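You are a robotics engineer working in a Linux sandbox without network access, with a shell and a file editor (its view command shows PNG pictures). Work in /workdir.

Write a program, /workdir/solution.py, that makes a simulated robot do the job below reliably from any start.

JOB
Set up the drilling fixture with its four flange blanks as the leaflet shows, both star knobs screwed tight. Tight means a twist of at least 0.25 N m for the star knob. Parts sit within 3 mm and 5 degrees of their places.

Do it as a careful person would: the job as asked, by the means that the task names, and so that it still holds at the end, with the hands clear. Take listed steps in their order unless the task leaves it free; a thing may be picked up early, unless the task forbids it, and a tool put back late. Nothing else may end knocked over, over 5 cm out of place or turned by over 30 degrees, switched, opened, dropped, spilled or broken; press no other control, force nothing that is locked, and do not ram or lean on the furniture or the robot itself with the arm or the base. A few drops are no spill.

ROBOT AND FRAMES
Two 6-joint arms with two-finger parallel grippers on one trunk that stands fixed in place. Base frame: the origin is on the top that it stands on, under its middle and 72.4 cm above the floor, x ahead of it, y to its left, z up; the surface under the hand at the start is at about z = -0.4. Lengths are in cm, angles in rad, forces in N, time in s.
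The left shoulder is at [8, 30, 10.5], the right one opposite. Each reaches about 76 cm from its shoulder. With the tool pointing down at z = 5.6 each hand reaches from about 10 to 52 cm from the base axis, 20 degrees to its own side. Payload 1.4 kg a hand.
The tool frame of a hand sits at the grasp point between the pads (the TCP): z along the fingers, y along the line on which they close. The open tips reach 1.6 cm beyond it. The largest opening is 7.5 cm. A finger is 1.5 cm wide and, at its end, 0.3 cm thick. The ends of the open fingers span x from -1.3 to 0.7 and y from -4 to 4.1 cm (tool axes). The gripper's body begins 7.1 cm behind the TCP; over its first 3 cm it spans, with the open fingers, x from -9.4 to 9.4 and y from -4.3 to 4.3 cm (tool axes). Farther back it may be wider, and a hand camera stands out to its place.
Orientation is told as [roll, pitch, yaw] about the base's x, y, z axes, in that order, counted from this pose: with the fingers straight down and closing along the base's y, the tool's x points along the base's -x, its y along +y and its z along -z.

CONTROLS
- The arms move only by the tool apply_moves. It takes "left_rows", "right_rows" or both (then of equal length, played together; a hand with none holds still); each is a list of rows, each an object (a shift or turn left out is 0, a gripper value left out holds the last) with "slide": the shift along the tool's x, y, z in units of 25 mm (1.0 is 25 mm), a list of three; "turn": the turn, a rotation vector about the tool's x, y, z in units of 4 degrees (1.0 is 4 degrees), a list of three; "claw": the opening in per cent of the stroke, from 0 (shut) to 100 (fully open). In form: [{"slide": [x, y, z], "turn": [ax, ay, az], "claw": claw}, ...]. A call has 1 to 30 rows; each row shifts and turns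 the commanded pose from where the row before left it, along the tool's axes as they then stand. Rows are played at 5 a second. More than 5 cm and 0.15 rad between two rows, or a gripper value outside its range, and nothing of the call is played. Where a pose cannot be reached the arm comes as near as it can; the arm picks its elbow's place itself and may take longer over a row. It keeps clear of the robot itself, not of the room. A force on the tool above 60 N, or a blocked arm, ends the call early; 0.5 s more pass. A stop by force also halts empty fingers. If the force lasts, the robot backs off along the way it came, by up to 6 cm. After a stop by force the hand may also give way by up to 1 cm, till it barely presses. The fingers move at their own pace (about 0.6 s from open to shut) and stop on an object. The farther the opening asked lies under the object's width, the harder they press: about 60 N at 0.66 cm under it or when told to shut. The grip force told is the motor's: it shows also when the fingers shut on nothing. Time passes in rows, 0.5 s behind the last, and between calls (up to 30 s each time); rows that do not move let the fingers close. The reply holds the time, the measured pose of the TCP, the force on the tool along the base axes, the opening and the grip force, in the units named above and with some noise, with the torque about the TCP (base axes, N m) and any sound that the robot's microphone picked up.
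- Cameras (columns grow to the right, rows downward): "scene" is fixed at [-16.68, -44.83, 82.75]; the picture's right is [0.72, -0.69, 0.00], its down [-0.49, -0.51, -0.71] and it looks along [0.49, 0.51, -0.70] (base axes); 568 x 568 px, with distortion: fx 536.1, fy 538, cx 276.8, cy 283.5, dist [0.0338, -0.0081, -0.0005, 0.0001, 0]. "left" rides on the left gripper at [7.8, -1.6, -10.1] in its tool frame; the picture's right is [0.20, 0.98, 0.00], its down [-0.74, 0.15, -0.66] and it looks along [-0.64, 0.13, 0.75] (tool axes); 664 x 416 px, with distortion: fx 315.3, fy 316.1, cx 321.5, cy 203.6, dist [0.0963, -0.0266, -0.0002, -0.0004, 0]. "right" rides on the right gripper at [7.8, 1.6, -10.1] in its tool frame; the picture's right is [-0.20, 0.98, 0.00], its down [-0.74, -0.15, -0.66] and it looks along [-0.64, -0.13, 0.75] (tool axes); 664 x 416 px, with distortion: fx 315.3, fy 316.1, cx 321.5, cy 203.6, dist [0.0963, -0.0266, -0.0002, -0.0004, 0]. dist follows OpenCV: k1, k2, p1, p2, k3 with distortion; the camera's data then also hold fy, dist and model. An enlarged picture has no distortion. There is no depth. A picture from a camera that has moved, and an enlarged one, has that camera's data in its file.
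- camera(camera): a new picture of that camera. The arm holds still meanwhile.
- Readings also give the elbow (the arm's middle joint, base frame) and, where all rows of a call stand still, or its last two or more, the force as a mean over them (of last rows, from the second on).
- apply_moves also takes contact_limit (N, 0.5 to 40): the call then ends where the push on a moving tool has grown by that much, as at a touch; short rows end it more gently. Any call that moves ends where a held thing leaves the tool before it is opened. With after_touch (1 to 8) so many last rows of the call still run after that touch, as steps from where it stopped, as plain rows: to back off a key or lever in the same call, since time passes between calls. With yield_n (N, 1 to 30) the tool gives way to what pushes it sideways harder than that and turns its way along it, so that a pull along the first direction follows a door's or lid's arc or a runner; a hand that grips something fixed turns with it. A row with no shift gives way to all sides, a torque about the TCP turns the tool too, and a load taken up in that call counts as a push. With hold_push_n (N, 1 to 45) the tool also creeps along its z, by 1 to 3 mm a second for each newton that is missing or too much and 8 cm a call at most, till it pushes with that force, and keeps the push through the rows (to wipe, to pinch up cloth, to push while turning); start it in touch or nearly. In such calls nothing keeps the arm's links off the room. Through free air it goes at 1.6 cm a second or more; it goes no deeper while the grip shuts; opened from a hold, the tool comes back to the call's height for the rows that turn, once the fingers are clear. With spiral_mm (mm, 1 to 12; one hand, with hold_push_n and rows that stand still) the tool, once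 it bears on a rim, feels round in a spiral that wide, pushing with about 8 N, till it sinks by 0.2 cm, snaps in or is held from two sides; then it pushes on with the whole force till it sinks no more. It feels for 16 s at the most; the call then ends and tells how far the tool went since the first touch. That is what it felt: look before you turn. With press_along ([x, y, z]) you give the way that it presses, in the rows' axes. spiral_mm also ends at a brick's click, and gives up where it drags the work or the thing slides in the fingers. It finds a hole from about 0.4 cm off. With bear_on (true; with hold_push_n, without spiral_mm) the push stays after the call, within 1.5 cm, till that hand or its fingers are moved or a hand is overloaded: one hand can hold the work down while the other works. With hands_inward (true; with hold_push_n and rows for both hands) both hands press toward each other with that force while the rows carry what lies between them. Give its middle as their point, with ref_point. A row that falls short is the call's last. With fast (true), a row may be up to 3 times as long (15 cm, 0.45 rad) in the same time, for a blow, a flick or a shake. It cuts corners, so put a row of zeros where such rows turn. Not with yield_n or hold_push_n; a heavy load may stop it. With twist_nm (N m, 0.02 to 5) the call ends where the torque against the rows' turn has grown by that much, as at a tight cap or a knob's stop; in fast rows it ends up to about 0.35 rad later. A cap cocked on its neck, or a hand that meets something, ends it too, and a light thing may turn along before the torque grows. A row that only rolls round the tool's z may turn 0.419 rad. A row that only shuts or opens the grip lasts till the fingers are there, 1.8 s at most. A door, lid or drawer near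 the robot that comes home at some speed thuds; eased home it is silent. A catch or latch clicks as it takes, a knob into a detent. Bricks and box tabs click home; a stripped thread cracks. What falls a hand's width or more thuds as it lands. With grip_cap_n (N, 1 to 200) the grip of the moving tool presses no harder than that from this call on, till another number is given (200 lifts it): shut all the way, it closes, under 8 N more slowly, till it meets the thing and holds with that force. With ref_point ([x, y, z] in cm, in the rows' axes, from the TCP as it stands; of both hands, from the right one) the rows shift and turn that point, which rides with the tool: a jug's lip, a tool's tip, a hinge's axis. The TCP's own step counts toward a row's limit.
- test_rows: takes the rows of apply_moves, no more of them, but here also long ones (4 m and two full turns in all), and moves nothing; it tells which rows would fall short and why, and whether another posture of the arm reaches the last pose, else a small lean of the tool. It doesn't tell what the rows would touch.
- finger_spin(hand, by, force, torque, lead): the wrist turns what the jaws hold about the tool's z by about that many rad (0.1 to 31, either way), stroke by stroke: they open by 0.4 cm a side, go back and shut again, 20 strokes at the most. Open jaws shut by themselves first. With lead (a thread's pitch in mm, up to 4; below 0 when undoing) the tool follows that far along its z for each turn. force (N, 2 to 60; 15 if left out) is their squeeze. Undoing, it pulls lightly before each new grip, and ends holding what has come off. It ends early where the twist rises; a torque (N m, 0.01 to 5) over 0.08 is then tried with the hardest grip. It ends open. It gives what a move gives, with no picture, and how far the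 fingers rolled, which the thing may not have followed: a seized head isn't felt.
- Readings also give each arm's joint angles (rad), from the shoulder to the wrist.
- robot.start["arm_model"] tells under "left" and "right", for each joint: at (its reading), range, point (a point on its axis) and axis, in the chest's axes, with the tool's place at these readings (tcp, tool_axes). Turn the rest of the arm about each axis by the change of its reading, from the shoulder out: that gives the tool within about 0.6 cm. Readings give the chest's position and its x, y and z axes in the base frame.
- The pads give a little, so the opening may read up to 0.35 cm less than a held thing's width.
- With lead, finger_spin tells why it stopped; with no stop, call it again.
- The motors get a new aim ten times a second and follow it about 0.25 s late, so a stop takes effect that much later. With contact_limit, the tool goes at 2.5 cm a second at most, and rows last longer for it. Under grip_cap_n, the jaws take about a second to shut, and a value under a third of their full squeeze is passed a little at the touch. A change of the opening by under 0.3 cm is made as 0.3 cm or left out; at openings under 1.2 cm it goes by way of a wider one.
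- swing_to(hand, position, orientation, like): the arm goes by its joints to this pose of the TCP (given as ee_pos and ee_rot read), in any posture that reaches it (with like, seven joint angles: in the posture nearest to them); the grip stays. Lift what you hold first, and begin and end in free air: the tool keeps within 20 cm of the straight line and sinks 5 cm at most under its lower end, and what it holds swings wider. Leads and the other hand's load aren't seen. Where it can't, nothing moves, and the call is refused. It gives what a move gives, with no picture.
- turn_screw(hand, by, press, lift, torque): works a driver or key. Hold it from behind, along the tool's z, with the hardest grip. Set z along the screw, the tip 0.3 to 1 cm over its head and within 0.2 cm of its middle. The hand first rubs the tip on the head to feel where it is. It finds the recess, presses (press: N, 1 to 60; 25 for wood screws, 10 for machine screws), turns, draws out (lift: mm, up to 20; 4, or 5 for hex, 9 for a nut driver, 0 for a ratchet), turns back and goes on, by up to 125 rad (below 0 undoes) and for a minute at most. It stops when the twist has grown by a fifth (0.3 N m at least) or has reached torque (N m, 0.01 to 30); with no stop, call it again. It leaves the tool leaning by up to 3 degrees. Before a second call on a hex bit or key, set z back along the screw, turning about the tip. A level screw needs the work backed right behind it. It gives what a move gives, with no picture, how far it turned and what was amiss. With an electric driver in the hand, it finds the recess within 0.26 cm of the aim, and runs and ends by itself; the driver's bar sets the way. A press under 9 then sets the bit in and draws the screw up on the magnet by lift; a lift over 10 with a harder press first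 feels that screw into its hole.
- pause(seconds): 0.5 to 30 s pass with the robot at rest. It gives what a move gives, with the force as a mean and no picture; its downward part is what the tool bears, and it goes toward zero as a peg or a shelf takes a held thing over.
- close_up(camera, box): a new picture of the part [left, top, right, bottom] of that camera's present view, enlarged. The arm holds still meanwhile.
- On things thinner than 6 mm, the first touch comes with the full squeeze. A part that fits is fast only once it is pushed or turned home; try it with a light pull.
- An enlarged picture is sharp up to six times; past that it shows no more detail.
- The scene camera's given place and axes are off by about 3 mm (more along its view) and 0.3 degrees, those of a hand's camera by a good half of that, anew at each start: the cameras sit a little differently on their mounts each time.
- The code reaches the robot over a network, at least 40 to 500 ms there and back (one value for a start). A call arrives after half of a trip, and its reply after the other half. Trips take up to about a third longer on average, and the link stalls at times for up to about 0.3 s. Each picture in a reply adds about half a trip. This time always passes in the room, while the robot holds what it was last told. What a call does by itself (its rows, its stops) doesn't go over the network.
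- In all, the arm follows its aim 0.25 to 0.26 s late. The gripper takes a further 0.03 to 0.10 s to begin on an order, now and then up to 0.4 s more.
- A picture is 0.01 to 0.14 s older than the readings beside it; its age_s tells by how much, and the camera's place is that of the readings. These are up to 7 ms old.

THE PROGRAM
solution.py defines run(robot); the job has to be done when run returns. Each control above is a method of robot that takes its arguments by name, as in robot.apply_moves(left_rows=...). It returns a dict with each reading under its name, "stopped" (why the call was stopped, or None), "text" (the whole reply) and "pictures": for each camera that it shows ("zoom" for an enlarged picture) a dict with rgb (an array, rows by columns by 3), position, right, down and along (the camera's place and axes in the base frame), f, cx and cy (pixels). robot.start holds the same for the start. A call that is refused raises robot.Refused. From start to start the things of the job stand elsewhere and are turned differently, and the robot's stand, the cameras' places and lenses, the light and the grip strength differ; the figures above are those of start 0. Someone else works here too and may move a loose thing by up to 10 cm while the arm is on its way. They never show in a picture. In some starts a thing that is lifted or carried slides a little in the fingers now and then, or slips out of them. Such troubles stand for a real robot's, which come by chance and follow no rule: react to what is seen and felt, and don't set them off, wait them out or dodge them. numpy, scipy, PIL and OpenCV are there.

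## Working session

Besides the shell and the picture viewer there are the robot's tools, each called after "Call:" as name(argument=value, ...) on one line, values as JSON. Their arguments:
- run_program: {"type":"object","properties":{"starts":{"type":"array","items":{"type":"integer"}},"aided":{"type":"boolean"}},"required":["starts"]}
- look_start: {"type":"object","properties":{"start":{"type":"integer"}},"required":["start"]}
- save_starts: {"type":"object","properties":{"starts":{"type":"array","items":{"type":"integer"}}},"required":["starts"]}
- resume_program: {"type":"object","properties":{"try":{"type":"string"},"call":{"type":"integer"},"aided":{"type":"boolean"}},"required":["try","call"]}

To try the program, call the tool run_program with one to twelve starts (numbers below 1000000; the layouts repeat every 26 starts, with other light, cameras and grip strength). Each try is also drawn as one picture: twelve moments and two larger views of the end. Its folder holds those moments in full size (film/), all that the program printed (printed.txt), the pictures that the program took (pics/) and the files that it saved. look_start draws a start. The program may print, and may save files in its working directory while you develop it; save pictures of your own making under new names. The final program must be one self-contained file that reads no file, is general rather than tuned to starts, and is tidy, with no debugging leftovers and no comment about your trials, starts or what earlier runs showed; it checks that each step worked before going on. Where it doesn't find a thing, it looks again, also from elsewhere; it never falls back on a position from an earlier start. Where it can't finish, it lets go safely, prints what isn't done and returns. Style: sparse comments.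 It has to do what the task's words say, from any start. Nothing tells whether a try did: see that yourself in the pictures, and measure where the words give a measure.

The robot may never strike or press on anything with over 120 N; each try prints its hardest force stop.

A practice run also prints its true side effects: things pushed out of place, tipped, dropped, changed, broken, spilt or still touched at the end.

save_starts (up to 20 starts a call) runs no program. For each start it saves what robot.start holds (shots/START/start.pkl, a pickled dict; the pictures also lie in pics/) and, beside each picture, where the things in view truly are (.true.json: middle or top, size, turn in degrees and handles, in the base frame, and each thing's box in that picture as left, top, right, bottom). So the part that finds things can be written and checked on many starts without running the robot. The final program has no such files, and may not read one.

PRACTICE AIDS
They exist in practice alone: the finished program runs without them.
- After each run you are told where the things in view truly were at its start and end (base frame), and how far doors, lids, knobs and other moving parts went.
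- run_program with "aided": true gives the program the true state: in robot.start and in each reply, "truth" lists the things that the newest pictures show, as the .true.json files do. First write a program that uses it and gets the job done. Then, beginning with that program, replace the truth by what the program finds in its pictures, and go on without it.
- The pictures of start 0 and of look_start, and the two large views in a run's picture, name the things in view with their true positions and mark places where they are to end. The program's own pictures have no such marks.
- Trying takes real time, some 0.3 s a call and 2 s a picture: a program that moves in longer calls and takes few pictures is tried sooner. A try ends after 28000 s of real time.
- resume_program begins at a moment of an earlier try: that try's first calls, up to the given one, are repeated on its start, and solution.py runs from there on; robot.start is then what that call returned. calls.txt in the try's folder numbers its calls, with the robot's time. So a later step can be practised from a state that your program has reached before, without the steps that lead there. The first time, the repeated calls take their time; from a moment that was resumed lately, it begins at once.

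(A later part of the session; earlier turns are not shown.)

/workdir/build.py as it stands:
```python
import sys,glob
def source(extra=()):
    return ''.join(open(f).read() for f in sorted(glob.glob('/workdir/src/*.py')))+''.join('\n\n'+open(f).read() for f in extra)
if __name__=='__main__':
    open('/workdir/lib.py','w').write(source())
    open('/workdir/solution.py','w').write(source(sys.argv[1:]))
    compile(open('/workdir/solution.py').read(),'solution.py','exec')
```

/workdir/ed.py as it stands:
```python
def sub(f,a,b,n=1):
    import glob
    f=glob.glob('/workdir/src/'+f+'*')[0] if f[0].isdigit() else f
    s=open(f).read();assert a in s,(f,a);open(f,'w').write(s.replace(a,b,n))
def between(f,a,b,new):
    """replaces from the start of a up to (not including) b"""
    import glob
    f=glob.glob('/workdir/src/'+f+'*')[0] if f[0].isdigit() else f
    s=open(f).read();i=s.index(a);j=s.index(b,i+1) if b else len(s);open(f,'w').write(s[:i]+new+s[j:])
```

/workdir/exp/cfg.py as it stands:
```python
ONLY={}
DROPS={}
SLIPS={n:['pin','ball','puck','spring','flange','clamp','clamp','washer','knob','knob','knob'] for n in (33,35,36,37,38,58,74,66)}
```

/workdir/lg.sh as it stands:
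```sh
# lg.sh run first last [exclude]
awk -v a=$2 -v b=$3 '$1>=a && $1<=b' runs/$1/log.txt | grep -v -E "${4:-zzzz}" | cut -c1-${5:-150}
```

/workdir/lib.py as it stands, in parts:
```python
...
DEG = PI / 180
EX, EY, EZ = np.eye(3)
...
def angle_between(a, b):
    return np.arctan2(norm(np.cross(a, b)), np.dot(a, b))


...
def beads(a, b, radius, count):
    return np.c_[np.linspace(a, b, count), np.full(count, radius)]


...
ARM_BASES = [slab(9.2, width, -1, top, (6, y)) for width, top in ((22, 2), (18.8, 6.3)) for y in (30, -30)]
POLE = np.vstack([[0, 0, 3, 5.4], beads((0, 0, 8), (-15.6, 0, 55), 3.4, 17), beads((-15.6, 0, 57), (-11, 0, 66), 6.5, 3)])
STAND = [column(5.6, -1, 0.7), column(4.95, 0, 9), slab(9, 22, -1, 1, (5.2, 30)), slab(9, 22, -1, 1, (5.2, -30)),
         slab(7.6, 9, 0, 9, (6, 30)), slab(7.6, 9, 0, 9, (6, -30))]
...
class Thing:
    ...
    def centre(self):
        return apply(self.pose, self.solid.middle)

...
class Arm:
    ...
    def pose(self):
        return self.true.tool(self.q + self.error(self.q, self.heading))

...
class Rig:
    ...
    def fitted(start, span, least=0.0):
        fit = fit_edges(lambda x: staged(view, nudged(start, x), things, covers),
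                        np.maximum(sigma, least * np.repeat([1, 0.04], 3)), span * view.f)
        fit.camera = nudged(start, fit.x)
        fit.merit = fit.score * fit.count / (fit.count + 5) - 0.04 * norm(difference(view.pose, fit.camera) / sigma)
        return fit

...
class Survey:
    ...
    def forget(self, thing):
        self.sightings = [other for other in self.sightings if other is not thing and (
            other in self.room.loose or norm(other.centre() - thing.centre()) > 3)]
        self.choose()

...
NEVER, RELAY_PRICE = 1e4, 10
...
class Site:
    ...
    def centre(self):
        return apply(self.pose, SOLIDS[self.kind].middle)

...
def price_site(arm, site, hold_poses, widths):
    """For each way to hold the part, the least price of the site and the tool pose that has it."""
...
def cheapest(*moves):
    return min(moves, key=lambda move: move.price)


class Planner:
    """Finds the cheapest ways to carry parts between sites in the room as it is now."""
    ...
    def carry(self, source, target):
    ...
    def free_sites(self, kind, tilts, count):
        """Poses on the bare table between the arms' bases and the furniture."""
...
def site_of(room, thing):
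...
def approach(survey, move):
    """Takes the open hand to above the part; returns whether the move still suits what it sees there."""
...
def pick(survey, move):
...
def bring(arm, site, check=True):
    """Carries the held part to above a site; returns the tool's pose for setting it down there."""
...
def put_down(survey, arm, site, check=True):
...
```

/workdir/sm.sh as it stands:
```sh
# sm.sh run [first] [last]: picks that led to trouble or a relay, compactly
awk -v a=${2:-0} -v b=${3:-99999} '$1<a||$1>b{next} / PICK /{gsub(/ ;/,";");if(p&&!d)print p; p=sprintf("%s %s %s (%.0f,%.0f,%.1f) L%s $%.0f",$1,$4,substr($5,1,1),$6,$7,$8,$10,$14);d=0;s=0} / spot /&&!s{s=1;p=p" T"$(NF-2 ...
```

```bash
cd /workdir && cat src/60_arm.py
```

```text
def fewest_joints(J, off, choices):
    """Joints move in jerks, so a small error is left to few of them, and to those with short levers."""
    for joints in choices:
        A = J[:, joints]
        x = np.linalg.solve(A.T @ A + np.eye(len(joints)) / 0.15 ** 2, A.T @ off)
        if norm(off - A @ x) < 0.8 and abs(x).max() < 0.06:
            break
    return np.eye(6)[:, joints] @ x


class Arm:
    """Joint angles are those that the robot reads; poses are the true ones."""
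    STROKE = 7.5
    FRICTION = np.array([0.006, 0.004, 0.004, 0.012, 0.012, 0.011])
    LOAD_FRICTION = np.array([0, 0.0021, 0.0021, 0.005, 0.01, 0])
    WORKING, FOLDED = np.array([[0, 0.5, 1.4, 1.2, 0, 0], [0, -0.5, 2.0, 1.45, 0, 0]])

    def __init__(self, rig, name):
        start = rig.robot.start
        self.rig, self.room, self.name, self.other = rig, rig.room, name, None
        self.nominal = Kinematics(start['arm_model'][name], start['chest position'])
        self.side = np.sign(self.nominal.base[1])
        self.q, self.heading = self.nominal.from_reading(start[name + '_joint angles']), np.zeros(6)
        self.read(start)
        mount = inverse(self.nominal.tool(self.q)) @ camera_pose(start['pictures'][name])
        self.calibration = Calibration(self.nominal, mount)
        self.true = self.calibration.kinematics
        self.command, self.tracked = self.q, False
        self.lead = np.outer([-1, 1], np.ones(6))
        self.bias = np.zeros(6)
        self.held, self.parked, self.failures = None, False, []
        self.rest = self.resting_postures()[0]

    def read(self, reply):
        q = self.nominal.from_reading(reply[self.name + '_joint angles'])
        tool = self.nominal.tool(q)
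        R = Rotation.from_euler('xyz', reply[self.name + '_ee_rot']).as_matrix() @ TOOL_DOWN
        off = np.r_[reply[self.name + '_ee_pos'] - tool[:3, 3], rotvec(R @ tool[:3, :3].T)]
        J = self.nominal.jacobian(q, tool[:3, 3])
        q = q + J.T @ np.linalg.solve(J @ J.T + np.diag([600] * 3 + [1] * 3), off)
        self.heading = np.clip(self.heading + (q - self.q) / 0.006, -1, 1)
        self.q, self.opening = q, reply[self.name + '_opening']
        self.force, self.torque = reply[self.name + '_contact_force'], reply[self.name + '_torque']

    def error(self, q, heading=np.zeros(6)):
        return self.calibration.error(self.calibration.causes(q, heading)) + self.bias

    def pose(self):
        return self.true.tool(self.q + self.error(self.q, self.heading))

    def jacobian(self, point):
        return self.true.jacobian(self.q + self.error(self.q, self.heading), point)

    def solve(self, poses):
        """Rough joint angles for any array of poses, and their distance from the limits."""
        q, room = self.true.solve(poses)
        q = q - self.error(self.WORKING)
        bend = np.where(room < -0.15, room, q[..., 2] - Kinematics.FORE_BEND - 0.22)
        return q, np.minimum(np.minimum(q - self.true.low, self.true.high - q).min(-1), bend)

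    def joints_for(self, pose):
        true = self.true.solve(pose)[0]
        q = true - self.error(self.q, self.heading)
        return true - self.error(q, np.clip(self.heading + (q - self.q) / 0.006, -1, 1))

    def holds_on(self):
        return self.held is not None and self.opening > 0.7 * self.held.width

    def shape(self):
        load = [carried(self.held.solid, self.held.pose)] if self.held else []
        return np.vstack([hand_beads(self.opening), *load])

    def spheres(self, q):
        links = self.true.links(q + self.error(self.WORKING))
        return np.concatenate([placed(T, shape) for T, shape in zip(links, LINKS + [HAND_ROUGHLY])], -2)

    def body_clearance(self, joints, shape, blocks, other=None):
        """How far the links stay from the blocks, and links and hand from the rest of the robot."""
        upper, fore, wrist, tool = self.true.links(joints + self.error(self.WORKING))
        links = np.concatenate([placed(upper, LINKS[0][-1:]), placed(fore, LINKS[1]), placed(wrist, LINKS[2])], -2)
        robot = np.vstack([self.room.pole(), self.other.spheres(self.other.rest if other is None else other)])
        own = clearance(placed(inverse(upper) @ tool, shape), UPPER_ARM) + 1.0
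        outer = gap_between(np.concatenate([links, placed(tool, shape)], -2), robot) - 0.3
        upper, _, _, tool = self.nominal.links(joints)
        as_read = np.minimum(clearance(placed(inverse(upper) @ tool, shape), UPPER_ARM),
                             clearance(placed(tool, shape), ARM_BASES))
        return np.min([clearance(links, blocks), outer, own, as_read + 0.3], axis=0)

    def clearance(self, joints, shape, blocks, other=None):
        hand = placed(self.true.tool(joints + self.error(self.WORKING)), shape)
        return np.minimum(clearance(hand, blocks), self.body_clearance(joints, shape, blocks, other))

    def rows_to(self, path):
        rows, last = [], self.command
        for q in path:
            tools = self.nominal.tool(np.linspace(last, q, 6))
            moves = np.array([difference(a, b) for a, b in zip(tools, tools[1:])])
            count = int(5 * max(norm(moves[:, :3], axis=1).max() / 4.6, norm(moves[:, 3:], axis=1).max() / 0.14)) + 1
            between = np.linspace(last, q, count + 1)
            tools = self.nominal.tool(between)
            for a, b, end in zip(tools, tools[1:], between[1:]):
                d = difference(a, b)
                rows.append(({'slide': (d[:3] / 2.5).tolist(), 'turn': (d[3:] / DEG / 4).tolist()}, end))
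            last = q
        return rows

    def regain_track(self):
        """Rows are steps from the commanded pose, which a stop or a swerve can shift; this sets it anew."""
        q = np.clip(self.q - [0, 0.03, 0, 0, 0, 0], self.true.low + 0.02, self.true.high - 0.02)
        tool = self.nominal.tool(q)
        angles = Rotation.from_matrix(tool[:3, :3] @ TOOL_DOWN).as_euler('xyz')
        with contextlib.suppress(Trouble):
            if not self.rig.call('swing_to', hand=self.name, position=tool[:3, 3].tolist(), orientation=angles.tolist(),
                                 like=self.nominal.to_reading(q))['stopped']:
                self.command, self.tracked = q, True
                self.lead += np.clip(self.lead.mean(0), -0.3, 0.3) - self.lead.mean(0)

    def play(self, path, opening=None, still=3, **options):
        """Commands the joints through the path; returns why the robot stopped early, if it did."""
        rows = self.rows_to([*path] + [path[-1]] * still)
        if opening is not None:
            rows[0][0]['claw'] = float(np.clip(100 * opening / self.STROKE, 0, 100))
        for first in range(0, len(rows), 30):
            batch, ends = zip(*rows[first:first + 30])
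            reply = self.rig.call('apply_moves', **{self.name + '_rows': list(batch)}, **options)
            if reply['stopped']:
                return reply['stopped']
            if 'out of reach' not in reply['text']:
                self.command = ends[-1]
        return None

    def friction(self, q):
        """How far the joints trail their commands."""
        return self.FRICTION + self.LOAD_FRICTION * abs(self.nominal.weight_torques(q))

    def led(self, path):
        """The commands that draw the joints along the path against their friction."""
        way = np.clip(np.diff(np.vstack([self.q, path]), axis=0) / 0.001, -1, 1)
        leads = (self.lead.mean(0) + way * (self.lead[1] - self.lead[0]) / 2) * [self.friction(q) for q in path]
        return np.clip(path + leads, self.true.low + 0.002, self.true.high - 0.002)

    def move(self, path, opening=None):
        """Takes the joints through free air, and learns from where they stop how far to lead them."""
        start, last = self.q, np.diff(np.vstack([self.q, path]), axis=0)[-1]
        stopped = self.play(self.led(np.array(path)), opening)
        off = difference(*self.nominal.tool([self.q, path[-1]]))
        if stopped or norm(off[:3]) > 2.5 or norm(off[3:]) > 0.1 or abs(self.q - path[-1]).max() > 0.2:
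            self.tracked = False
            raise Trouble('the %s arm fell short (%s)' % (self.name, stopped))
        misses = np.clip((path[-1] - self.q) / self.friction(self.q), -0.6, 0.6)
        for j in np.flatnonzero(abs(last) > 0.001):
            self.lead[int(last[j] > 0), j] += misses[j] * (0.35 if abs(self.q[j] - start[j]) > 0.0015 else 0.7)
        self.lead = np.clip(self.lead, [[-2.4], [0.1]], [[-0.1], [2.4]])

    def line(self, poses, step):
        path = []
        for a, b in zip([self.pose(), *poses], poses):
            d = difference(a, b)
            count = int(max(norm(d[:3]) / step, norm(d[3:]) / 0.12)) + 1
            path += [self.joints_for(blend(a, b, (k + 1) / count)) for k in range(count)]

    def glide(self, poses, step=1.0, free=True):
        """Takes the hand along straight lines through the poses."""
        path = self.line(poses, step)
        if free:
            self.move(path)
        elif stopped := self.play(self.led(path)):
            raise Trouble('the %s hand was held up (%s)' % (self.name, stopped))

    def rise_to(self, height):
        self.glide([shifted(self.pose(), max(height - self.pose()[2, 3], 0) * EZ)], free=False)

    def settle(self, pose, allowed):
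        """Takes the hand to a pose, and trims it until it is about that near or rests on something just short of it."""
        gaps, lead = [0], self.lead.copy()
        self.glide([pose], 0.4)
        for attempt in range(9):
            now, scale = self.pose(), np.repeat([allowed, 0.04], 3) * (1 + (attempt / 5) ** 2)
            off = np.r_[pose[:3, 3] - now[:3, 3], rotvec(pose[:3, :3] @ now[:3, :3].T)] / scale
            if norm(off) < 1.2:
                return
            gaps.append(norm(pose[:3, 3] - now[:3, 3]))
            if min(gaps[-2:]) > 1.0 or attempt > 3 and np.ptp(gaps[-5:]) < 0.25 * gaps[-1]:
                break
            self.move([self.q + fewest_joints(self.jacobian(now[:3, 3]) / scale[:, None], off, (
                [3], [4], [3, 4], [1], [1, 3], [1, 4], [1, 3, 4], [0, 1, 3, 4, 5], range(6)))])
        self.lead = lead
        if norm(difference(self.pose(), pose)[:3]) > 0.55:
            raise Trouble('the %s hand does not get there' % self.name)

    def grip(self, opening, **options):
        self.play(self.led([self.q]), opening, **options)

    def travel(self, goal, opening=None):
        self.parked = False
        if not self.tracked:
            self.regain_track()
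        shape = self.shape() if opening is None else np.vstack([self.shape(), hand_beads(opening)])
        path = Router(self, goal, shape).waypoints()
        before = np.vstack([self.q, path])[-2]
        easing = goal + (before - goal) * min(0.5, 0.03 / max(abs(before - goal).max(), 1e-6))
        self.bias = np.zeros(6)
        self.move(np.vstack([path[:-1], easing, goal]), opening)

    def resting_postures(self):
        """Postures out of the way, those that hide the least of the table first."""
        spots = np.array([(x, y, 0) for x in range(8, 60, 4) for y in range(-62, 63, 4)], float)
        weights = np.exp(-((spots[:, 0] - 35) / 22) ** 2 - (spots[:, 1] / 45) ** 2)
        eye = self.rig.scene.pose[:3, 3]

        def cost(q):
            spheres = self.spheres(q)
            offsets = spheres[:, :3] - eye
            hidden = (norm(offsets, axis=1) ** 2 - (unit(spots - eye) @ offsets.T) ** 2 < spheres[:, 3] ** 2).any(1)
            return weights @ hidden + 3 * abs(q[0]) - 10 * clearance(spheres, self.room.walls())

        bends = [self.FOLDED[1:4]] + [(-0.3, 1.85, 1.3), (0.3, 1.25, 1.3)] * len(self.room.walls())
        postures = [np.array([self.side * yaw, *bend, 0, 0]) for yaw in (0.9, 1.3, 1.7, 2.1) for bend in bends]
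        return sorted(postures, key=cost)

    def park(self):
        self.travel(self.rest)
        self.parked = True

    def viewpoints(self, point, near, far, count=300):
        """Postures from which the hand camera looks down at the point."""
        rng = self.rig.random
        bearing = np.arctan2(*(point - self.true.base)[1::-1])
        pitch, swing, roll = rng.uniform([-0.75, -0.5, -1.9], [0.45, 0.5, 1.9], (count, 3)).T
        R = about(2, bearing) @ about(1, pitch) @ about(0, swing) @ about(2, roll) @ TOOL_DOWN
        mount = self.calibration.mount
        sight = mount[:3, :3] @ unit([0, -0.33, 1])
        aims = mount[:3, 3] + rng.uniform(near, far, (count, 1)) * sight
        joints, room = self.solve(frame(point - (R @ aims[..., None])[..., 0], R))
        joints = joints[(room > 0.06) & ((R @ sight)[:, 2] < -0.62)]
        return joints[self.clearance(joints, self.shape(), self.room.blocks() + [slab(400, 400, -9, 4.5)]) > 2]

    def masked(self, view, before=None):
        for piece in finger_pieces(self.opening):
            view.hide(apply(view.pose @ inverse(self.calibration.mount), piece))
        self.rig.mask_robot(view, [self.other], before)
        return view

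    def outlook(self, q):
        """What the hand camera would have in view in a posture."""
        view = blank_view(self.rig.robot.start['pictures'][self.name])
        view.pose = self.true.tool(q + self.error(q)) @ self.calibration.mount
        return self.masked(view)

    def look(self, point=None, radius=0):
        """A picture of all that the hand camera sees, or of the surroundings of a point."""
        return self.masked(self.rig.picture(self.name, self.pose() @ self.calibration.mount, point, radius), point)

    def calibrate_mount(self, views):
        lines = [(np.array(line) + [0, self.opening / 2, 0]) * [1, side, 1]
                 for line in FINGER_RIDGES for side in (1, -1)]
        ridges, mount = Ridges(lines, 0.2), self.calibration.given_mount
        views = [View(view.rgb, view.f, view.centre, mount) for view in views]
        fit = fit_edges(lambda x: [(view, nudged(mount, x), ridges, np.eye(4), ()) for view in views],
                        Calibration.SIGMA[Calibration.MOUNT], 6)
        if fit.score > 0.5:
            self.calibration.add_mount(fit)

    def sight_plate(self, view, learn=True, extra=()):
        """Corrects the view and the calibration by the plate that it shows."""
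        room, held = self.room, [Thing(self.held.kind, self.pose() @ self.held.pose)] if self.held else []
        marks = [Thing(t.kind, t.pose, LANDMARKS[t.kind]) for t in room.fitted if t.kind in LANDMARKS]
        covers = [t for t in room.fitted if t.kind not in LANDMARKS and t not in extra] + [*held, *extra]
        sigma = 5 * np.sqrt(np.diag(self.calibration.doubt(self.q)))
        fit = locate_camera(view, fixture(room.plate) + marks, covers, sigma)
        if fit.merit < 0.48 or fit.count < 25:
            return None
        view.pose = fit.camera
        if learn:
            self.calibration.add(self.q, self.heading, view.pose, fit.spread)
            self.bias = np.zeros(6)
        camera, scatter = self.pose() @ self.calibration.mount, 4 * Calibration.SCATTER
        step = scatter @ np.linalg.solve(scatter + fit.spread / 4, difference(camera, view.pose))
        self.bias = self.bias + np.linalg.solve(self.jacobian(camera[:3, 3]), np.kron(np.eye(2), camera[:3, :3]) @ step)
        return fit

    def calibrate(self):
        views = []
        choices = list(self.viewpoints(self.room.plate[:3, 3], 22, 44, 600)[:120])
        for _ in range(12):
            if len(views) == 6 or not choices:
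                break
            gains = [np.linalg.slogdet(self.calibration.doubt(q))[1] - 0.5 * abs(q - self.q).max() for q in choices]
            with contextlib.suppress(Trouble):
                self.travel(choices.pop(int(np.argmax(gains))), self.STROKE)
                view = self.look()
                if self.sight_plate(view):
                    views.append(view)
        if len(views) < 3:
            raise Trouble('the %s hand camera cannot make out the plate' % self.name)
        self.calibrate_mount(views[:3])
        return views


class Rig:
    def __init__(self, robot):
        self.robot, self.room, self.random = robot, Room(), np.random.default_rng(0)
        self.scene = blank_view(robot.start['pictures']['scene'])
        self.arms = [Arm(self, 'left'), Arm(self, 'right')]
        self.arms[0].other, self.arms[1].other = self.arms[::-1]

    def call(self, control, **arguments):
        try:
            reply = getattr(self.robot, control)(**arguments)
        except self.robot.Refused as refusal:
            raise Trouble('%s was refused: %s' % (control, refusal))
        for arm in self.arms:
            if arm.name + '_ee_pos' in reply:
                arm.read(reply)
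            if reply.get('stopped') or arm.name + ' hand out of reach' in reply.get('text', ''):
                arm.command, arm.tracked = arm.q, False
        return reply

    def picture(self, camera, pose, point=None, radius=0):
        whole = self.robot.start['pictures'][camera]
        size = np.array(whole['rgb'].shape[1::-1], float)
        box = np.r_[0, 0, size]
        if point is not None:
            local = apply(inverse(pose), point)
            half = np.minimum(max(whole['f'] * radius / max(local[2], 1), size[0] / 12), size / 2)
            middle = np.clip([whole['cx'], whole['cy']] + whole['f'] * local[:2] / max(local[2], 1), half, size - half)
            box = np.r_[np.ceil(middle - half), np.floor(middle + half)]
        zoom = self.call('close_up', camera=camera, box=box.tolist())['pictures']['zoom']
        return View(zoom['rgb'], zoom['f'], (zoom['cx'], zoom['cy']), pose)

    def mask_robot(self, view, arms, before=None):
        """Blanks out the robot, or as much of it as is nearer than a point."""
        spheres = np.vstack([self.room.pole()] + [arm.spheres(arm.q) for arm in arms])
        if before is not None:
            spheres = spheres[(spheres[:, :3] - before) @ (before - view.pose[:3, 3]) < 0]
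        for centre, radius in zip(spheres[:, :3], spheres[:, 3] + 0.7):
            view.hide(centre + circle(radius, 0, 9)[0] @ turn_onto(EZ, unit(centre - view.pose[:3, 3])).T)

    def overlook(self, point=None, radius=0):
        view = self.picture('scene', self.scene.pose, point, radius)
        self.mask_robot(view, self.arms)
        return view

    def use(self, arm):
        if not arm.other.parked:
            arm.other.park()
```

```bash
cd /workdir && python - <<'E'
from ed import *
sub('25',"POLE = np.vstack([[0, 0, 3, 5.4], beads((0, 0, 8), (-15.6, 0, 55), 3.4, 17), beads((-15.6, 0, 57), (-11, 0, 66), 6.5, 3)])","POLE = np.vstack([[0, 0, 3, 5.4], beads((0, 0, 8), (-15.6, 0, 55), 3.4, 17),\n                  beads((-15.6, 0, 57), (-11, 0, 66), 6.5, 3)])")
E
cat > exp/flip.py <<'E'
real_fill=fill
def fit(survey,arm,seat):
    bring(arm,seat);print('Trying TEST over seat, tilt %.1f'%(angle_between((arm.pose()@arm.held.pose)[:3,2],EZ)/DEG))
    sites=Planner(arm.rig).free_sites('clamp',[0],40)
    put_down(survey,arm,min(sites,key=lambda site:price_site(arm,site,arm.held.pose[None],np.array([arm.opening]))[0][0]))
def fill(survey,seats):
    room=survey.room
    if seats[0].kind!='clamp': return
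    t=max([t for t in room.loose if t.kind=='clamp'],key=lambda t:t.centre()[0]);room.fitted.append(t);survey.forget(t)
    for k in range(3):
        try:
            t=[t for t in room.loose if t.kind=='clamp'][0];P=Planner(survey.rig);src=site_of(room,t)
            m=cheapest(*(P.carry(src,s) for s in P.free_sites('clamp',[103],80)))
            if m.price<NEVER: approach(survey,m);pick(survey,m);put_down(survey,m.arm,m.target)
        except Trouble as e: print('Trying TEST topple',e)
        real_fill(survey,seats[:1])
E
echo 'ONLY={};DROPS={};SLIPS={}' > exp/cfg.py; python build.py exp/state.py exp/dbg.py exp/cfg.py exp/flip.py exp/full.py
```

```text
(no output)
```

Call:
run_program(starts=[66,2,5,9,17,21])

```text
start 66: the program ran to its end; ended at 5122 s after 1501 calls; force stops 0; side effects: none; picture: runs/033_start66/film.png
truly, at the start (base frame, cm): locating pin middle [11.7, 6.3, 1.4], turned 66.0 degrees; flange blank middle [4.8, -51.2, 0.6], turned -133.0 degrees; locating pin middle [21.9, 9.1, 1.4], turned -80.0 degrees; flange blank middle [11.9, -42.0, 0.6], turned 18.0 degrees; locating pin middle [18.3, -15.0, 1.4], turned 89.0 degrees; flange blank middle [20.5, -53.8, 0.6], turned -169.0 degrees; locating pin middle [42.6, -30.1, 1.4], turned -82.0 degrees; flange blank middle [15.4, -65.5, 0.6], turned -56.0 degrees; tooling ball middle [47.6, 17.2, 2.1], turned 10.0 degrees; brass setting puck middle [23.1, 1.2, 1.5], turned 24.0 degrees; lift spring middle [16.5, -24.4, 1.1], turned 27.0 degrees; bridge clamp middle [43.8, -51.6, 0.5], turned 77.0 degrees; thick washer middle [43.0, -14.6, -0.1], turned -88.0 degrees; lift spring middle [32.7, 17.3, 1.1], turned -69.0 degrees; bridge clamp middle [56.9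, -58.2, 0.5], turned -173.0 degrees; thick washer middle [5.8, 14.6, -0.1], turned -22.0 degrees
truly, at the end (base frame, cm): locating pin middle [4.3, 6.1, 1.1], turned 164.0 degrees; flange blank middle [4.8, -51.2, 0.6], turned -133.0 degrees; locating pin middle [21.9, 9.1, 1.4], turned -80.0 degrees; flange blank middle [11.9, -42.0, 0.6], turned 18.0 degrees; locating pin middle [18.3, -15.0, 1.4], turned 89.0 degrees; flange blank middle [20.5, -53.8, 0.6], turned -169.0 degrees; locating pin middle [42.6, -30.1, 1.4], turned -82.0 degrees; flange blank middle [15.4, -65.5, 0.6], turned -56.0 degrees; tooling ball middle [47.6, 17.2, 2.1], turned 10.0 degrees; brass setting puck middle [21.0, -1.0, 0.8], turned -44.0 degrees; lift spring middle [16.5, -24.4, 1.1], turned 27.0 degrees; bridge clamp middle [14.7, 1.7, 0.5], turned -120.0 degrees; thick washer middle [43.0, -14.6, -0.1], turned -88.0 degrees; lift spring middle [32.7, 17.3, 1.1], turned -69.0 degrees; bridge clamp middle [56.9, -58.2, 0.5], turned -173.0 degrees; thick washer middle [5.8, 14.6, -0.1], turned -22.0 degrees
real 7139 calls 1501 troubles 30 leant 0 blocked 0

start 2: the program ran to its end; ended at 577 s after 251 calls; force stops 0; side effects: none; picture: runs/033_start2/film.png
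truly, at the start (base frame, cm): locating pin middle [41.7, 50.3, 1.7], turned 62.0 degrees; flange blank middle [15.0, -12.1, 0.9], turned 110.0 degrees; locating pin middle [24.4, 5.9, 1.7], turned -72.0 degrees; flange blank middle [33.4, -11.1, 0.9], turned -116.0 degrees; locating pin middle [36.2, 39.1, 1.7], turned -125.0 degrees; flange blank middle [15.3, 3.1, 0.9], turned 132.0 degrees; locating pin middle [40.9, 27.2, 1.7], turned 12.0 degrees; flange blank middle [19.4, -23.0, 0.9], turned -161.0 degrees; tooling ball middle [53.2, 20.1, 2.4], turned 165.0 degrees; lift spring middle [61.8, 24.9, 1.4], turned -42.0 degrees; bridge clamp middle [28.6, -37.2, 0.8], turned 143.0 degrees; thick washer middle [26.5, 20.1, 0.2], turned -35.0 degrees; lift spring middle [30.7, 43.7, 1.4], turned -48.0 degrees; bridge clamp middle [50.0, -5.8, 0.8], turned 88.0 degrees; thick washer middle [36.6, 52.1, 0.2], turned 79.0 degrees; star knob middle [27.8, 35.8, 1.0], turned -36.0 degrees
truly, at the end (base frame, cm): locating pin middle [41.7, 50.3, 1.7], turned 62.0 degrees; flange blank middle [15.0, -12.1, 0.9], turned 110.0 degrees; locating pin middle [24.4, 5.9, 1.7], turned -72.0 degrees; flange blank middle [33.4, -11.1, 0.9], turned -116.0 degrees; locating pin middle [36.2, 39.1, 1.7], turned -125.0 degrees; flange blank middle [14.6, 3.1, 0.9], turned 128.0 degrees; locating pin middle [40.9, 27.2, 1.7], turned 12.0 degrees; flange blank middle [19.4, -23.0, 0.9], turned -161.0 degrees; tooling ball middle [53.2, 20.1, 2.4], turned 165.0 degrees; brass setting puck middle [60.4, 47.1, 1.8], turned 78.0 degrees; lift spring middle [61.8, 24.9, 1.4], turned -42.0 degrees; bridge clamp middle [22.6, -9.7, 0.8], turned 114.0 degrees; thick washer middle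 [26.5, 20.1, 0.2], turned -35.0 degrees; lift spring middle [30.7, 43.7, 1.4], turned -48.0 degrees; bridge clamp middle [50.0, -5.8, 0.8], turned 88.0 degrees; thick washer middle [36.6, 52.1, 0.2], turned 79.0 degrees
real 800 calls 251 troubles 8 leant 0 blocked 0

start 5: the program ran to its end; ended at 643 s after 253 calls; force stops 2, the hardest at 60 N; side effects: none; picture: runs/033_start5/film.png
truly, at the start (base frame, cm): flange blank middle [4.0, -49.9, 0.7], turned 62.0 degrees; locating pin middle [36.9, 2.0, 1.1], turned -98.0 degrees; locating pin middle [48.0, -9.4, 1.4], turned -172.0 degrees; flange blank middle [23.0, -37.2, 0.7], turned -101.0 degrees; locating pin middle [27.2, 12.1, 1.1], turned 140.0 degrees; flange blank middle [46.9, -23.1, 0.7], turned 94.0 degrees; tooling ball middle [43.9, -1.5, 2.2], turned -162.0 degrees; brass setting puck middle [39.6, -27.6, 1.5], turned -83.0 degrees; lift spring middle [58.6, 5.6, 1.1], turned 117.0 degrees; bridge clamp middle [42.2, -55.0, 0.5], turned -154.0 degrees; thick washer middle [50.8, 1.5, 0.0], turned 127.0 degrees; lift spring middle [27.3, 7.2, 1.1], turned 7.0 degrees; bridge clamp middle [26.3, -58.8, 0.5], turned 21.0 degrees; thick washer middle [20.1, -0.9, 0.0], turned 29.0 degrees; star knob middle [27.1, 18.6, 0.8], turned 144.0 degrees; star knob middle [42.3, 30.6, 0.8], turned 22.0 degrees
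truly, at the end (base frame, cm): locating pin middle [53.9, 19.9, 1.4], turned 11.0 degrees; flange blank middle [4.0, -49.9, 0.7], turned 62.0 degrees; locating pin middle [36.9, 2.0, 1.1], turned -98.0 degrees; flange blank middle [16.4, -46.1, 0.7], turned -159.0 degrees; locating pin middle [48.0, -9.4, 1.4], turned -172.0 degrees; flange blank middle [23.0, -37.2, 0.7], turned -101.0 degrees; locating pin middle [27.2, 12.1, 1.1], turned 140.0 degrees; flange blank middle [46.9, -23.1, 0.7], turned 94.0 degrees; tooling ball middle [43.9, -1.5, 2.2], turned -162.0 degrees; brass setting puck middle [39.6, -27.6, 1.5], turned -83.0 degrees; lift spring middle [58.6, 5.6, 1.1], turned 117.0 degrees; bridge clamp middle [42.2, -55.0, 0.5], turned -154.0 degrees; thick washer middle [50.8, 1.5, 0.0], turned 127.0 degrees; lift spring middle [27.3, 7.2, 1.1], turned 7.0 degrees; bridge clamp middle [12.9, -9.7, 0.5], turned -87.0 degrees; thick washer middle [20.1, -0.9, 0.0], turned 29.0 degrees
real 935 calls 253 troubles 11 leant 0 blocked 0

start 9: the program ran to its end; ended at 496 s after 216 calls; force stops 0; side effects: none; picture: runs/033_start9/film.png
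truly, at the start (base frame, cm): locating pin middle [31.5, 26.1, 1.0], turned -24.0 degrees; flange blank middle [-1.1, -17.9, 0.2], turned 28.0 degrees; locating pin middle [36.3, 34.5, 1.0], turned 68.0 degrees; flange blank middle [17.3, -18.1, 0.2], turned -27.0 degrees; locating pin middle [43.0, 56.0, 1.0], turned -1.0 degrees; flange blank middle [21.6, 22.3, 0.2], turned -30.0 degrees; locating pin middle [51.9, 16.6, 1.0], turned -123.0 degrees; flange blank middle [15.0, -7.8, 0.2], turned -45.0 degrees; tooling ball middle [57.8, 20.8, 1.7], turned 55.0 degrees; brass setting puck middle [36.1, 27.5, 0.4], turned -102.0 degrees; lift spring middle [20.9, 9.2, 0.7], turned -17.0 degrees; bridge clamp middle [26.9, -33.5, 0.1], turned -119.0 degrees; thick washer middle [28.4, 45.4, -0.5], turned 14.0 degrees; lift spring middle [58.5, 27.3, 0.7], turned -39.0 degrees; bridge clamp middle [29.5, -19.7, 0.1], turned -112.0 degrees; thick washer middle [18.0, 2.2, -0.5], turned -86.0 degrees
truly, at the end (base frame, cm): locating pin middle [31.5, 26.1, 1.0], turned -24.0 degrees; flange blank middle [-1.1, -17.9, 0.2], turned 28.0 degrees; locating pin middle [36.3, 34.5, 1.0], turned 68.0 degrees; flange blank middle [17.3, -18.1, 0.2], turned -27.0 degrees; locating pin middle [43.0, 56.0, 1.0], turned -1.0 degrees; flange blank middle [21.6, 22.3, 0.2], turned -30.0 degrees; locating pin middle [51.9, 16.6, 1.0], turned -123.0 degrees; flange blank middle [15.0, -7.8, 0.2], turned -45.0 degrees; tooling ball middle [57.8, 20.8, 1.7], turned 55.0 degrees; brass setting puck middle [36.1, 27.5, 0.4], turned -102.0 degrees; lift spring middle [15.6, 16.3, 0.7], turned -17.0 degrees; bridge clamp middle [26.4, 29.7, 0.1], turned 179.0 degrees; thick washer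 middle [28.4, 45.4, -0.5], turned 14.0 degrees; lift spring middle [58.5, 27.3, 0.7], turned -39.0 degrees; bridge clamp middle [29.5, -19.7, 0.1], turned -112.0 degrees; thick washer middle [18.1, 2.5, -0.5], turned -86.0 degrees
real 688 calls 216 troubles 6 leant 0 blocked 0

start 17: the program ran to its end; ended at 602 s after 245 calls; force stops 0; side effects: none; picture: runs/033_start17/film.png
truly, at the start (base frame, cm): locating pin middle [24.9, 1.5, 0.9], turned 28.0 degrees; flange blank middle [38.0, -36.8, 0.1], turned 101.0 degrees; locating pin middle [23.1, -10.8, 0.9], turned -32.0 degrees; flange blank middle [39.1, -49.2, 0.1], turned -146.0 degrees; locating pin middle [42.2, 3.4, 0.6], turned 14.0 degrees; flange blank middle [46.8, -42.9, 0.1], turned 16.0 degrees; locating pin middle [42.8, 22.7, 0.5], turned -173.0 degrees; flange blank middle [22.3, -20.9, 0.1], turned 11.0 degrees; tooling ball middle [45.1, 17.9, 1.6], turned 27.0 degrees; brass setting puck middle [53.1, -6.9, 1.0], turned -91.0 degrees; lift spring middle [38.5, -30.4, 0.6], turned -27.0 degrees; bridge clamp middle [57.2, -51.6, 0.0], turned -172.0 degrees; thick washer middle [22.6, 1.1, -0.6], turned 114.0 degrees; lift spring middle [12.6, -13.1, 0.6], turned 19.0 degrees; bridge clamp middle [52.8, -26.4, 0.0], turned -145.0 degrees; thick washer middle [22.3, 15.4, -0.6], turned -153.0 degrees
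truly, at the end (base frame, cm): locating pin middle [24.9, 1.5, 0.9], turned 28.0 degrees; flange blank middle [38.0, -36.8, 0.1], turned 101.0 degrees; locating pin middle [23.8, -11.2, 0.5], turned -34.0 degrees; flange blank middle [39.1, -49.2, 0.1], turned -146.0 degrees; locating pin middle [42.2, 3.4, 0.6], turned 14.0 degrees; flange blank middle [46.8, -42.9, 0.1], turned 16.0 degrees; locating pin middle [42.8, 22.7, 0.5], turned -173.0 degrees; flange blank middle [22.3, -20.9, 0.1], turned 11.0 degrees; tooling ball middle [45.1, 17.9, 1.6], turned 27.0 degrees; brass setting puck middle [53.1, -6.9, 1.0], turned -91.0 degrees; lift spring middle [38.5, -30.4, 0.6], turned -27.0 degrees; bridge clamp middle [57.2, -51.6, 0.0], turned -172.0 degrees; thick washer middle [22.6, 1.1, -0.6], turned 114.0 degrees; lift spring middle [12.6, -13.1, 0.6], turned 19.0 degrees; bridge clamp middle [17.5, -1.7, 0.0], turned 63.0 degrees; thick washer middle [22.3, 15.4, -0.6], turned -153.0 degrees
real 782 calls 245 troubles 6 leant 0 blocked 0

start 21: the program ran to its end; ended at 856 s after 344 calls; force stops 0; side effects: none; picture: runs/033_start21/film.png
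truly, at the start (base frame, cm): locating pin middle [21.6, 40.1, 1.7], turned 58.0 degrees; flange blank middle [47.6, -7.1, 1.0], turned -41.0 degrees; locating pin middle [66.0, 40.4, 1.7], turned -78.0 degrees; flange blank middle [31.9, -15.1, 1.0], turned -10.0 degrees; locating pin middle [41.4, 54.7, 1.7], turned -50.0 degrees; flange blank middle [18.2, 1.4, 1.0], turned 127.0 degrees; locating pin middle [31.3, 35.1, 1.7], turned -9.0 degrees; flange blank middle [17.9, -10.2, 1.0], turned -154.0 degrees; tooling ball middle [27.5, 27.0, 2.5], turned -41.0 degrees; brass setting puck middle [28.1, 12.4, 1.8], turned -108.0 degrees; lift spring middle [22.8, 16.8, 1.5], turned 89.0 degrees; bridge clamp middle [29.7, -25.6, 0.8], turned -46.0 degrees; thick washer middle [26.3, 3.3, 0.3], turned -141.0 degrees; lift spring middle [68.2, 45.0, 1.5], turned 73.0 degrees; bridge clamp middle [53.5, -30.1, 0.8], turned 17.0 degrees; thick washer middle [57.7, 51.3, 0.3], turned -136.0 degrees
truly, at the end (base frame, cm): locating pin middle [21.6, 40.1, 1.7], turned 58.0 degrees; flange blank middle [47.6, -7.1, 1.0], turned -41.0 degrees; locating pin middle [66.0, 40.4, 1.7], turned -78.0 degrees; flange blank middle [36.7, -15.0, 1.0], turned 17.0 degrees; locating pin middle [41.4, 54.7, 1.7], turned -50.0 degrees; flange blank middle [18.3, 1.6, 1.0], turned 126.0 degrees; locating pin middle [31.3, 35.1, 1.7], turned -9.0 degrees; flange blank middle [18.2, -8.8, 1.0], turned -152.0 degrees; tooling ball middle [27.5, 27.0, 2.5], turned -41.0 degrees; brass setting puck middle [28.1, 12.4, 1.8], turned -108.0 degrees; lift spring middle [22.8, 16.8, 1.5], turned 89.0 degrees; bridge clamp middle [10.4, 1.6, 0.8], turned 94.0 degrees; thick washer middle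 [26.3, 3.3, 0.3], turned -141.0 degrees; lift spring middle [68.2, 45.0, 1.5], turned 73.0 degrees; bridge clamp middle [53.5, -30.1, 0.8], turned 17.0 degrees; thick washer middle [57.7, 51.3, 0.3], turned -136.0 degrees
real 1008 calls 344 troubles 14 leant 0 blocked 0
```

```bash
cd /workdir; for s in 2 5 21; do echo "== $s"; grep -E 'PICK|PRINT|STOP' runs/033_start$s/log.txt | cut -c1-100 | sed 's/PICK clamp//;s/PRINT Trying//'; done; echo == 66;  grep -E 'PICK|PRINT|STOP' runs/033_start66/log.txt | cut -c1-100 | sed 's/PICK clamp//;s/PRINT Trying//' | head -24
```

```text
== 2
50 100s  right 29.2 -36.6 0.1; lean 45 w 2.6 price 3.3 -> 16.4 -14. 4.4;
68 163s  right 22.5 -7.6 0.6; lean 150 w 2.6 price 18.9 -> -0.4 -21.2 4.3;
78 183s  again: the right arm fell short (None)
85 195s  right 9.3 12.3 5.4; lean 150 w 2.6 price 16.8 -> 0.9 -23.6 4.3;
101 221s  left 16. 11.9 5.3; lean 38 w 2.6 price 2.2 -> -7. 0. 3.6;
113 252s  TEST over seat, tilt 2.5
120 265s  right 21.9 -1.1 0.4; lean 30 w 2.2 price 47.6 -> 26.9 -3.4 4.4;
142 317s  right 28.5 -18.6 0.1; lean -0 w 2.6 price 10.9 -> 1.9 -27.9 -0.8;
144 324s  right 28.6 -18.5 0.3; lean 158 w 2.6 price 28.0 -> 0.8 -25.7 4.3;
156 346s  again: the right arm fell short (None)
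158 350s  again: the right arm fell short (None)
165 362s  right 16.6 14.5 5.4; lean -30 w 2.2 price 18.4 -> 16.5 -12.7 4.3;
168 370s  again: the clamp is not where it was
190 448s  left 20.3 11.3 0.1; lean 7 w 2.6 price 0.5 -> -7. 0. 3.6;
201 471s  TEST over seat, tilt 1.4
208 483s  right 23.9 -10.8 0.2; lean -38 w 2.6 price 4.1 -> 1.3 -21.2 4.4;
221 514s  TEST topple the right arm fell short (None)
229 531s  left 29.5 -19.6 0.4; lean 30 w 2.6 price 1.0 -> -7. 0. 3.6;
242 558s  TEST over seat, tilt 2.3
251 576s PRINT real 800 calls 251 troubles 8 leant 0 blocked 0
== 5
65 204s  right 25.9 -58.5 0.6; lean 45 w 2.6 price 3.5 -> -3.4 -16.5 4.4;
79 244s STOP stopped in row 2 (right hand): the force on the tool passed its limit at 60 N (the read
82 247s  TEST topple the clamp is not where it was
82 247s  right 9.9 -10.6 0.5; lean 7 w 2.6 price 0.7 -> -7. -0. 3.6;
85 261s  left 10. -10.6 0.5; lean -150 w 2.6 price 25.1 -> -23.5 -17.9 4.3;
109 315s  right 15. 10.9 5.7; lean -38 w 2.6 price 12.4 -> -7. -0. 3.6;
122 348s  TEST over seat, tilt 3.8
129 366s  right 7.6 -11. 0.6; lean -38 w 2.6 price 4.1 -> -22.8 -14.7 4.4;
140 389s  TEST topple the right arm fell short (None)
142 396s  again: the right arm fell short (None)
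144 403s  again: the right arm fell short (None)
146 409s  again: the right arm fell short (None)
154 428s  right 10.7 -8.2 0.6; lean 22 w 2.6 price 1.0 -> -7. -0. 3.6;
165 451s  TEST over seat, tilt 2.3
172 464s  right 16.3 12.8 0.6; lean 45 w 2.6 price 3.0 -> -4.9 -17. 4.4;
187 495s STOP stopped in row 2 (right hand): the force on the tool passed its limit at 60 N (the rea
190 498s  TEST topple the clamp is not where it was
190 498s  right 10.8 -9.5 0.5; lean 7 w 2.6 price 0.6 -> -7. -0. 3.6;
193 510s  right 11. -9.5 0.5; lean 158 w 2.6 price 19.9 -> -28.3 -14. 4.3;
202 528s  again: the right arm fell short (None)
204 530s  again: the right arm fell short (None)
211 545s  left 10.5 -10.2 5.7; lean -30 w 2.2 price 20.3 -> -23.1 -17.6 4.3;
230 589s  left 15.6 10.6 5.7; lean 38 w 2.6 price 2.5 -> -7. -0. 3.6;
243 620s  TEST over seat, tilt 5.1
253 643s PRINT real 935 calls 253 troubles 11 leant 0 blocked 0
== 21
50 102s  right 29.3 -26.1 0.7; lean 45 w 2.6 price 3.2 -> 21.1 -25.3 4.4;
65 177s  right 9.2 -8.5 0.7; lean 22 w 2.6 price 11.2 -> 0.5 -25.6 -0.8;
70 193s  again: the clamp has moved
70 193s  right 11.7 -12. 1.3; lean -7 w 2.2 price 41.2 -> 36.2 -7.2 -0.5;
72 198s  right 12.2 -12.1 0.8; lean 158 w 2.6 price 20.6 -> 0.8 -19.8 4.3;
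82 223s  again: the right arm fell short (None)
89 236s  left 11.5 -3.5 5.9; lean 30 w 2.6 price 8.2 -> -7. 0. 3.6;
92 248s  left 11. -3.8 5.8; lean -23 w 2.6 price 13.8 -> 2.2 -24.5 -0.8;
108 282s  left 14.6 9.4 0.8; lean 7 w 2.6 price 0.7 -> -7. 0. 3.6;
118 305s  TEST over seat, tilt 2.0
125 318s  right 9.6 10.5 0.8; lean 45 w 2.6 price 3.7 -> 18.7 -24.2 4.4;
143 357s  TEST topple the clamp is not where it was
143 357s  left 13.3 -11. 0.7; lean 15 w 2.6 price 4.8 -> -7. 0. 3.6;
146 375s  right 13.2 -11.1 0.8; lean -135 w 2.6 price 26.5 -> 3.2 -24.8 4.3;
152 395s  again: the clamp has moved
152 395s  left 13.1 -10.9 0.7; lean 15 w 2.6 price 4.7 -> -7. 0. 3.6;
155 408s  right 13.2 -11.1 0.8; lean 158 w 2.6 price 26.9 -> 1.1 -21.8 4.3;
166 434s STOP stopped in row 5 (right hand): the held thing left the tool; the commanded pose is now
166 434s  again: the right hand was held up (stopped in row 5 (right hand): the held thi
170 439s  left 13.4 -11.5 0.7; lean 15 w 2.6 price 6.5 -> -7. 0. 3.6;
174 453s  right 13.4 -11.6 0.8; lean -142 w 2.6 price 33.7 -> 3.4 -26.4 4.3;
180 473s  again: the clamp has moved
180 473s  left 13.3 -11.4 0.7; lean 15 w 2.6 price 6.5 -> -7. 0. 3.6;
183 485s  right 13.4 -11.5 0.8; lean 150 w 2.6 price 50.3 -> 5.5 -28.4 4.3;
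196 516s  again: the right hand does not get there
196 516s  right 13.4 -11.5 0.9; lean 150 w 2.6 price 30.7 -> -1. -23.1 4.3;
206 538s  again: the right hand does not get there
206 538s  right 13.5 -11.5 0.8; lean 158 w 2.6 price 60.0 -> 0.6 -21.3 4.3;
216 555s  again: the right hand does not get there
216 555s  right 13.4 -11.5 0.7; lean 150 w 2.6 price 56.5 -> 2.1 -23.8 4.3;
225 574s  again: the right arm fell short (None)
232 588s  left 11.5 9.1 5.9; lean -52 w 2.6 price 26.3 -> 0.9 -21.5 4.3;
248 629s  left 16.9 11.1 5.8; lean 38 w 2.6 price 3.3 -> -7. 0. 3.6;
259 655s  TEST over seat, tilt 2.9
266 669s  right 20.7 -19.3 0.9; lean 45 w 2.6 price 3.3 -> 18.3 -7.8 4.4;
284 712s  left 27.7 -10.4 0.7; lean 7 w 2.6 price 0.5 -> -7. 0. 3.6;
288 724s  again: the clamp is not where it was
288 724s  left 29.1 -14.9 0.7; lean 30 w 2.6 price 24.1 -> -7. 0. 3.6;
290 732s  right 28.9 -15. 0.8; lean 158 w 2.6 price 85.0 -> 1.2 -16. 4.3;
307 772s  right 22.3 8.7 5.9; lean -38 w 2.6 price 14.9 -> 35.4 -8.1 -0.8;
309 776s  left 22.4 8.2 5.8; lean -30 w 2.6 price 12.3 -> -0.1 -26.9 -0.8;
325 814s  left 12.3 12.4 0.8; lean 7 w 2.6 price 0.4 -> -7. 0. 3.6;
335 836s  TEST over seat, tilt 1.7
344 855s PRINT real 1008 calls 344 troubles 14 leant 0 blocked 0
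== 66
67 208s  right 43.7 -51.4 0.9; lean 45 w 2.6 price 6.6 -> -25.2 -15.3 4.4;
84 243s  TEST topple the clamp is not where it was
95 280s  left 18.5 -1.3 1.3; lean 7 w 2.2 price 40.6 -> -25.9 -4.2 -0.5;
112 322s  right 27.4 -2.9 1.9; lean 7 w 2.6 price 0.1 -> -7. 0. 3.6;
123 346s  TEST over seat, tilt 1.2
130 358s  left 13.3 -2.3 1. ; lean 45 w 2.6 price 6.3 -> -38. -15.2 4.4;
147 397s  right 17.2 10. 0.9; lean 22 w 2.6 price 1.8 -> -7. 0. 3.6;
152 411s  again: the clamp is not where it was
152 411s  right 20.1 14.1 0.9; lean 7 w 2.6 price 0.8 -> -7. 0. 3.6;
154 417s  left 20.1 14.2 1. ; lean 150 w 2.6 price 19.5 -> -28.4 -14.7 4.3;
172 454s  again: the clamp is not where it was
237 733s  again: no clamp is to be found
296 946s  again: no clamp is to be found
352 1164s  again: no clamp is to be found
405 1348s  again: no clamp is to be found
461 1554s  again: no clamp is to be found
520 1791s  again: no clamp is to be found
578 2006s  again: no clamp is to be found
633 2175s  again: no clamp is to be found
692 2408s  again: no clamp is to be found
752 2634s  again: no clamp is to be found
806 2850s  again: no clamp is to be found
861 3030s  again: no clamp is to be found
915 3224s  again: no clamp is to be found
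```

```bash
cd /workdir && cat t_m.py; ./lg.sh 033_start2 72 86 '' 250; ./lg.sh 033_start5 73 82 '' 300; ./lg.sh 033_start5 136 147 '' 200; python - <<'E'
import glob,cv2,numpy as np
F=[glob.glob(f'runs/033_start{s}/ov/{n:04d}_spot.jpg') for s,n in [(66,154),(66,172),(21,146),(21,149),(21,151),(21,177),(21,179),(21,188),(21,187),(21,199),(2,168),(2,165),(5,82),(5,190),(2,85),(2,101),(21,288)]]
I=[cv2.imread(f[0]) for f in F if f];I+=[0*I[0]]*(-len(I)%7);cv2.imwrite('/tmp/a.png',np.vstack([np.hstack(I[i:i+7]) for i in range(0,len(I),7)]))
E
```

```text
from dev import *
r,a0,b0=sys.argv[1],int(sys.argv[2]),int(sys.argv[3])
M=pickle.load(open(f'runs/{r}/moves.pkl','rb'));rig,s=offline(f'runs/{r}/state.pkl')
k=lambda x:' '.join('%4.0f'%(1000*v) for v in x)
for m in M:
    if a0<=m['n']<=b0:
        a=rig.arms[m['arm']=='right'];w=m['want'][-1] if m['want'] is not None else m['q1']
        print(m['n'],'want',k(w-m['q0']),'|miss',k(m['q1']-w),'|lag',k(m['cmd'][-1]-m['q1']),'|mm',(10*(a.true.tool(m['q1'])-a.true.tool(w))[:3,3]).round(1))
72 169s   spot clamp 0.71 0.92 moved 0.15 -0.05 0.03; tilt 179 low 0.04
74 172s   settle 0.3 0.4 0.5 -0.1 -0.6 -0.2;
77 176s   held 0.64 0.56 change 0.1 -0. -0.2 0.4 -0.7 0.3; vs plan 0. -0. -1.2; open 2.6
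78 183s PRINT Trying again: the right arm fell short (None)
80 186s   travel right lag 4. -36. 2. -68. 26. 11.;
85 195s   spot clamp 0.73 0.39 moved 0.14 -0.12 0.05; tilt 88 low 0.20
85 195s PICK clamp right 9.3 12.3 5.4; lean 150 w 2.6 price 16.8 -> 0.9 -23.6 4.3;
86 197s   travel right lag -7. -19. 14. -15. 17. -7.;
73 224s   held 0.59 0.66 change -0.2 -1.2 -0.4 0.9 0.1 0.7; vs plan -0.2 -1.2 -0.5; open 2.59
75 238s   travel right lag 5. 8. -6. 16. -82. 0.;
76 238s   held 0.72 0.58 change 0.1 1.1 -0.2 -0.8 0. -0.4; vs plan -0.1 -0.1 -0.7; open 2.59
79 244s STOP stopped in row 2 (right hand): the force on the tool passed its limit at 60 N (the readings are from after the stop); the commanded pose is now the measured one
82 247s   note 9. -12. 26.; []
82 247s   spot clamp 0.22 0.64 moved -0.36 -0.19 -0.11; tilt 103 low -0.09
82 247s PRINT Trying TEST topple the clamp is not where it was
82 247s PICK clamp right 9.9 -10.6 0.5; lean 7 w 2.6 price 0.7 -> -7. -0. 3.6;
138 379s   held 0.85 0.51 change 0.2 -0.1 0.1 0.1 -0.4 0.3; vs plan -0.3 -0.1 0.7; open 2.59
140 389s PRINT Trying TEST topple the right arm fell short (None)
142 396s PRINT Trying again: the right arm fell short (None)
144 403s PRINT Trying again: the right arm fell short (None)
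146 409s PRINT Trying again: the right arm fell short (None)
```

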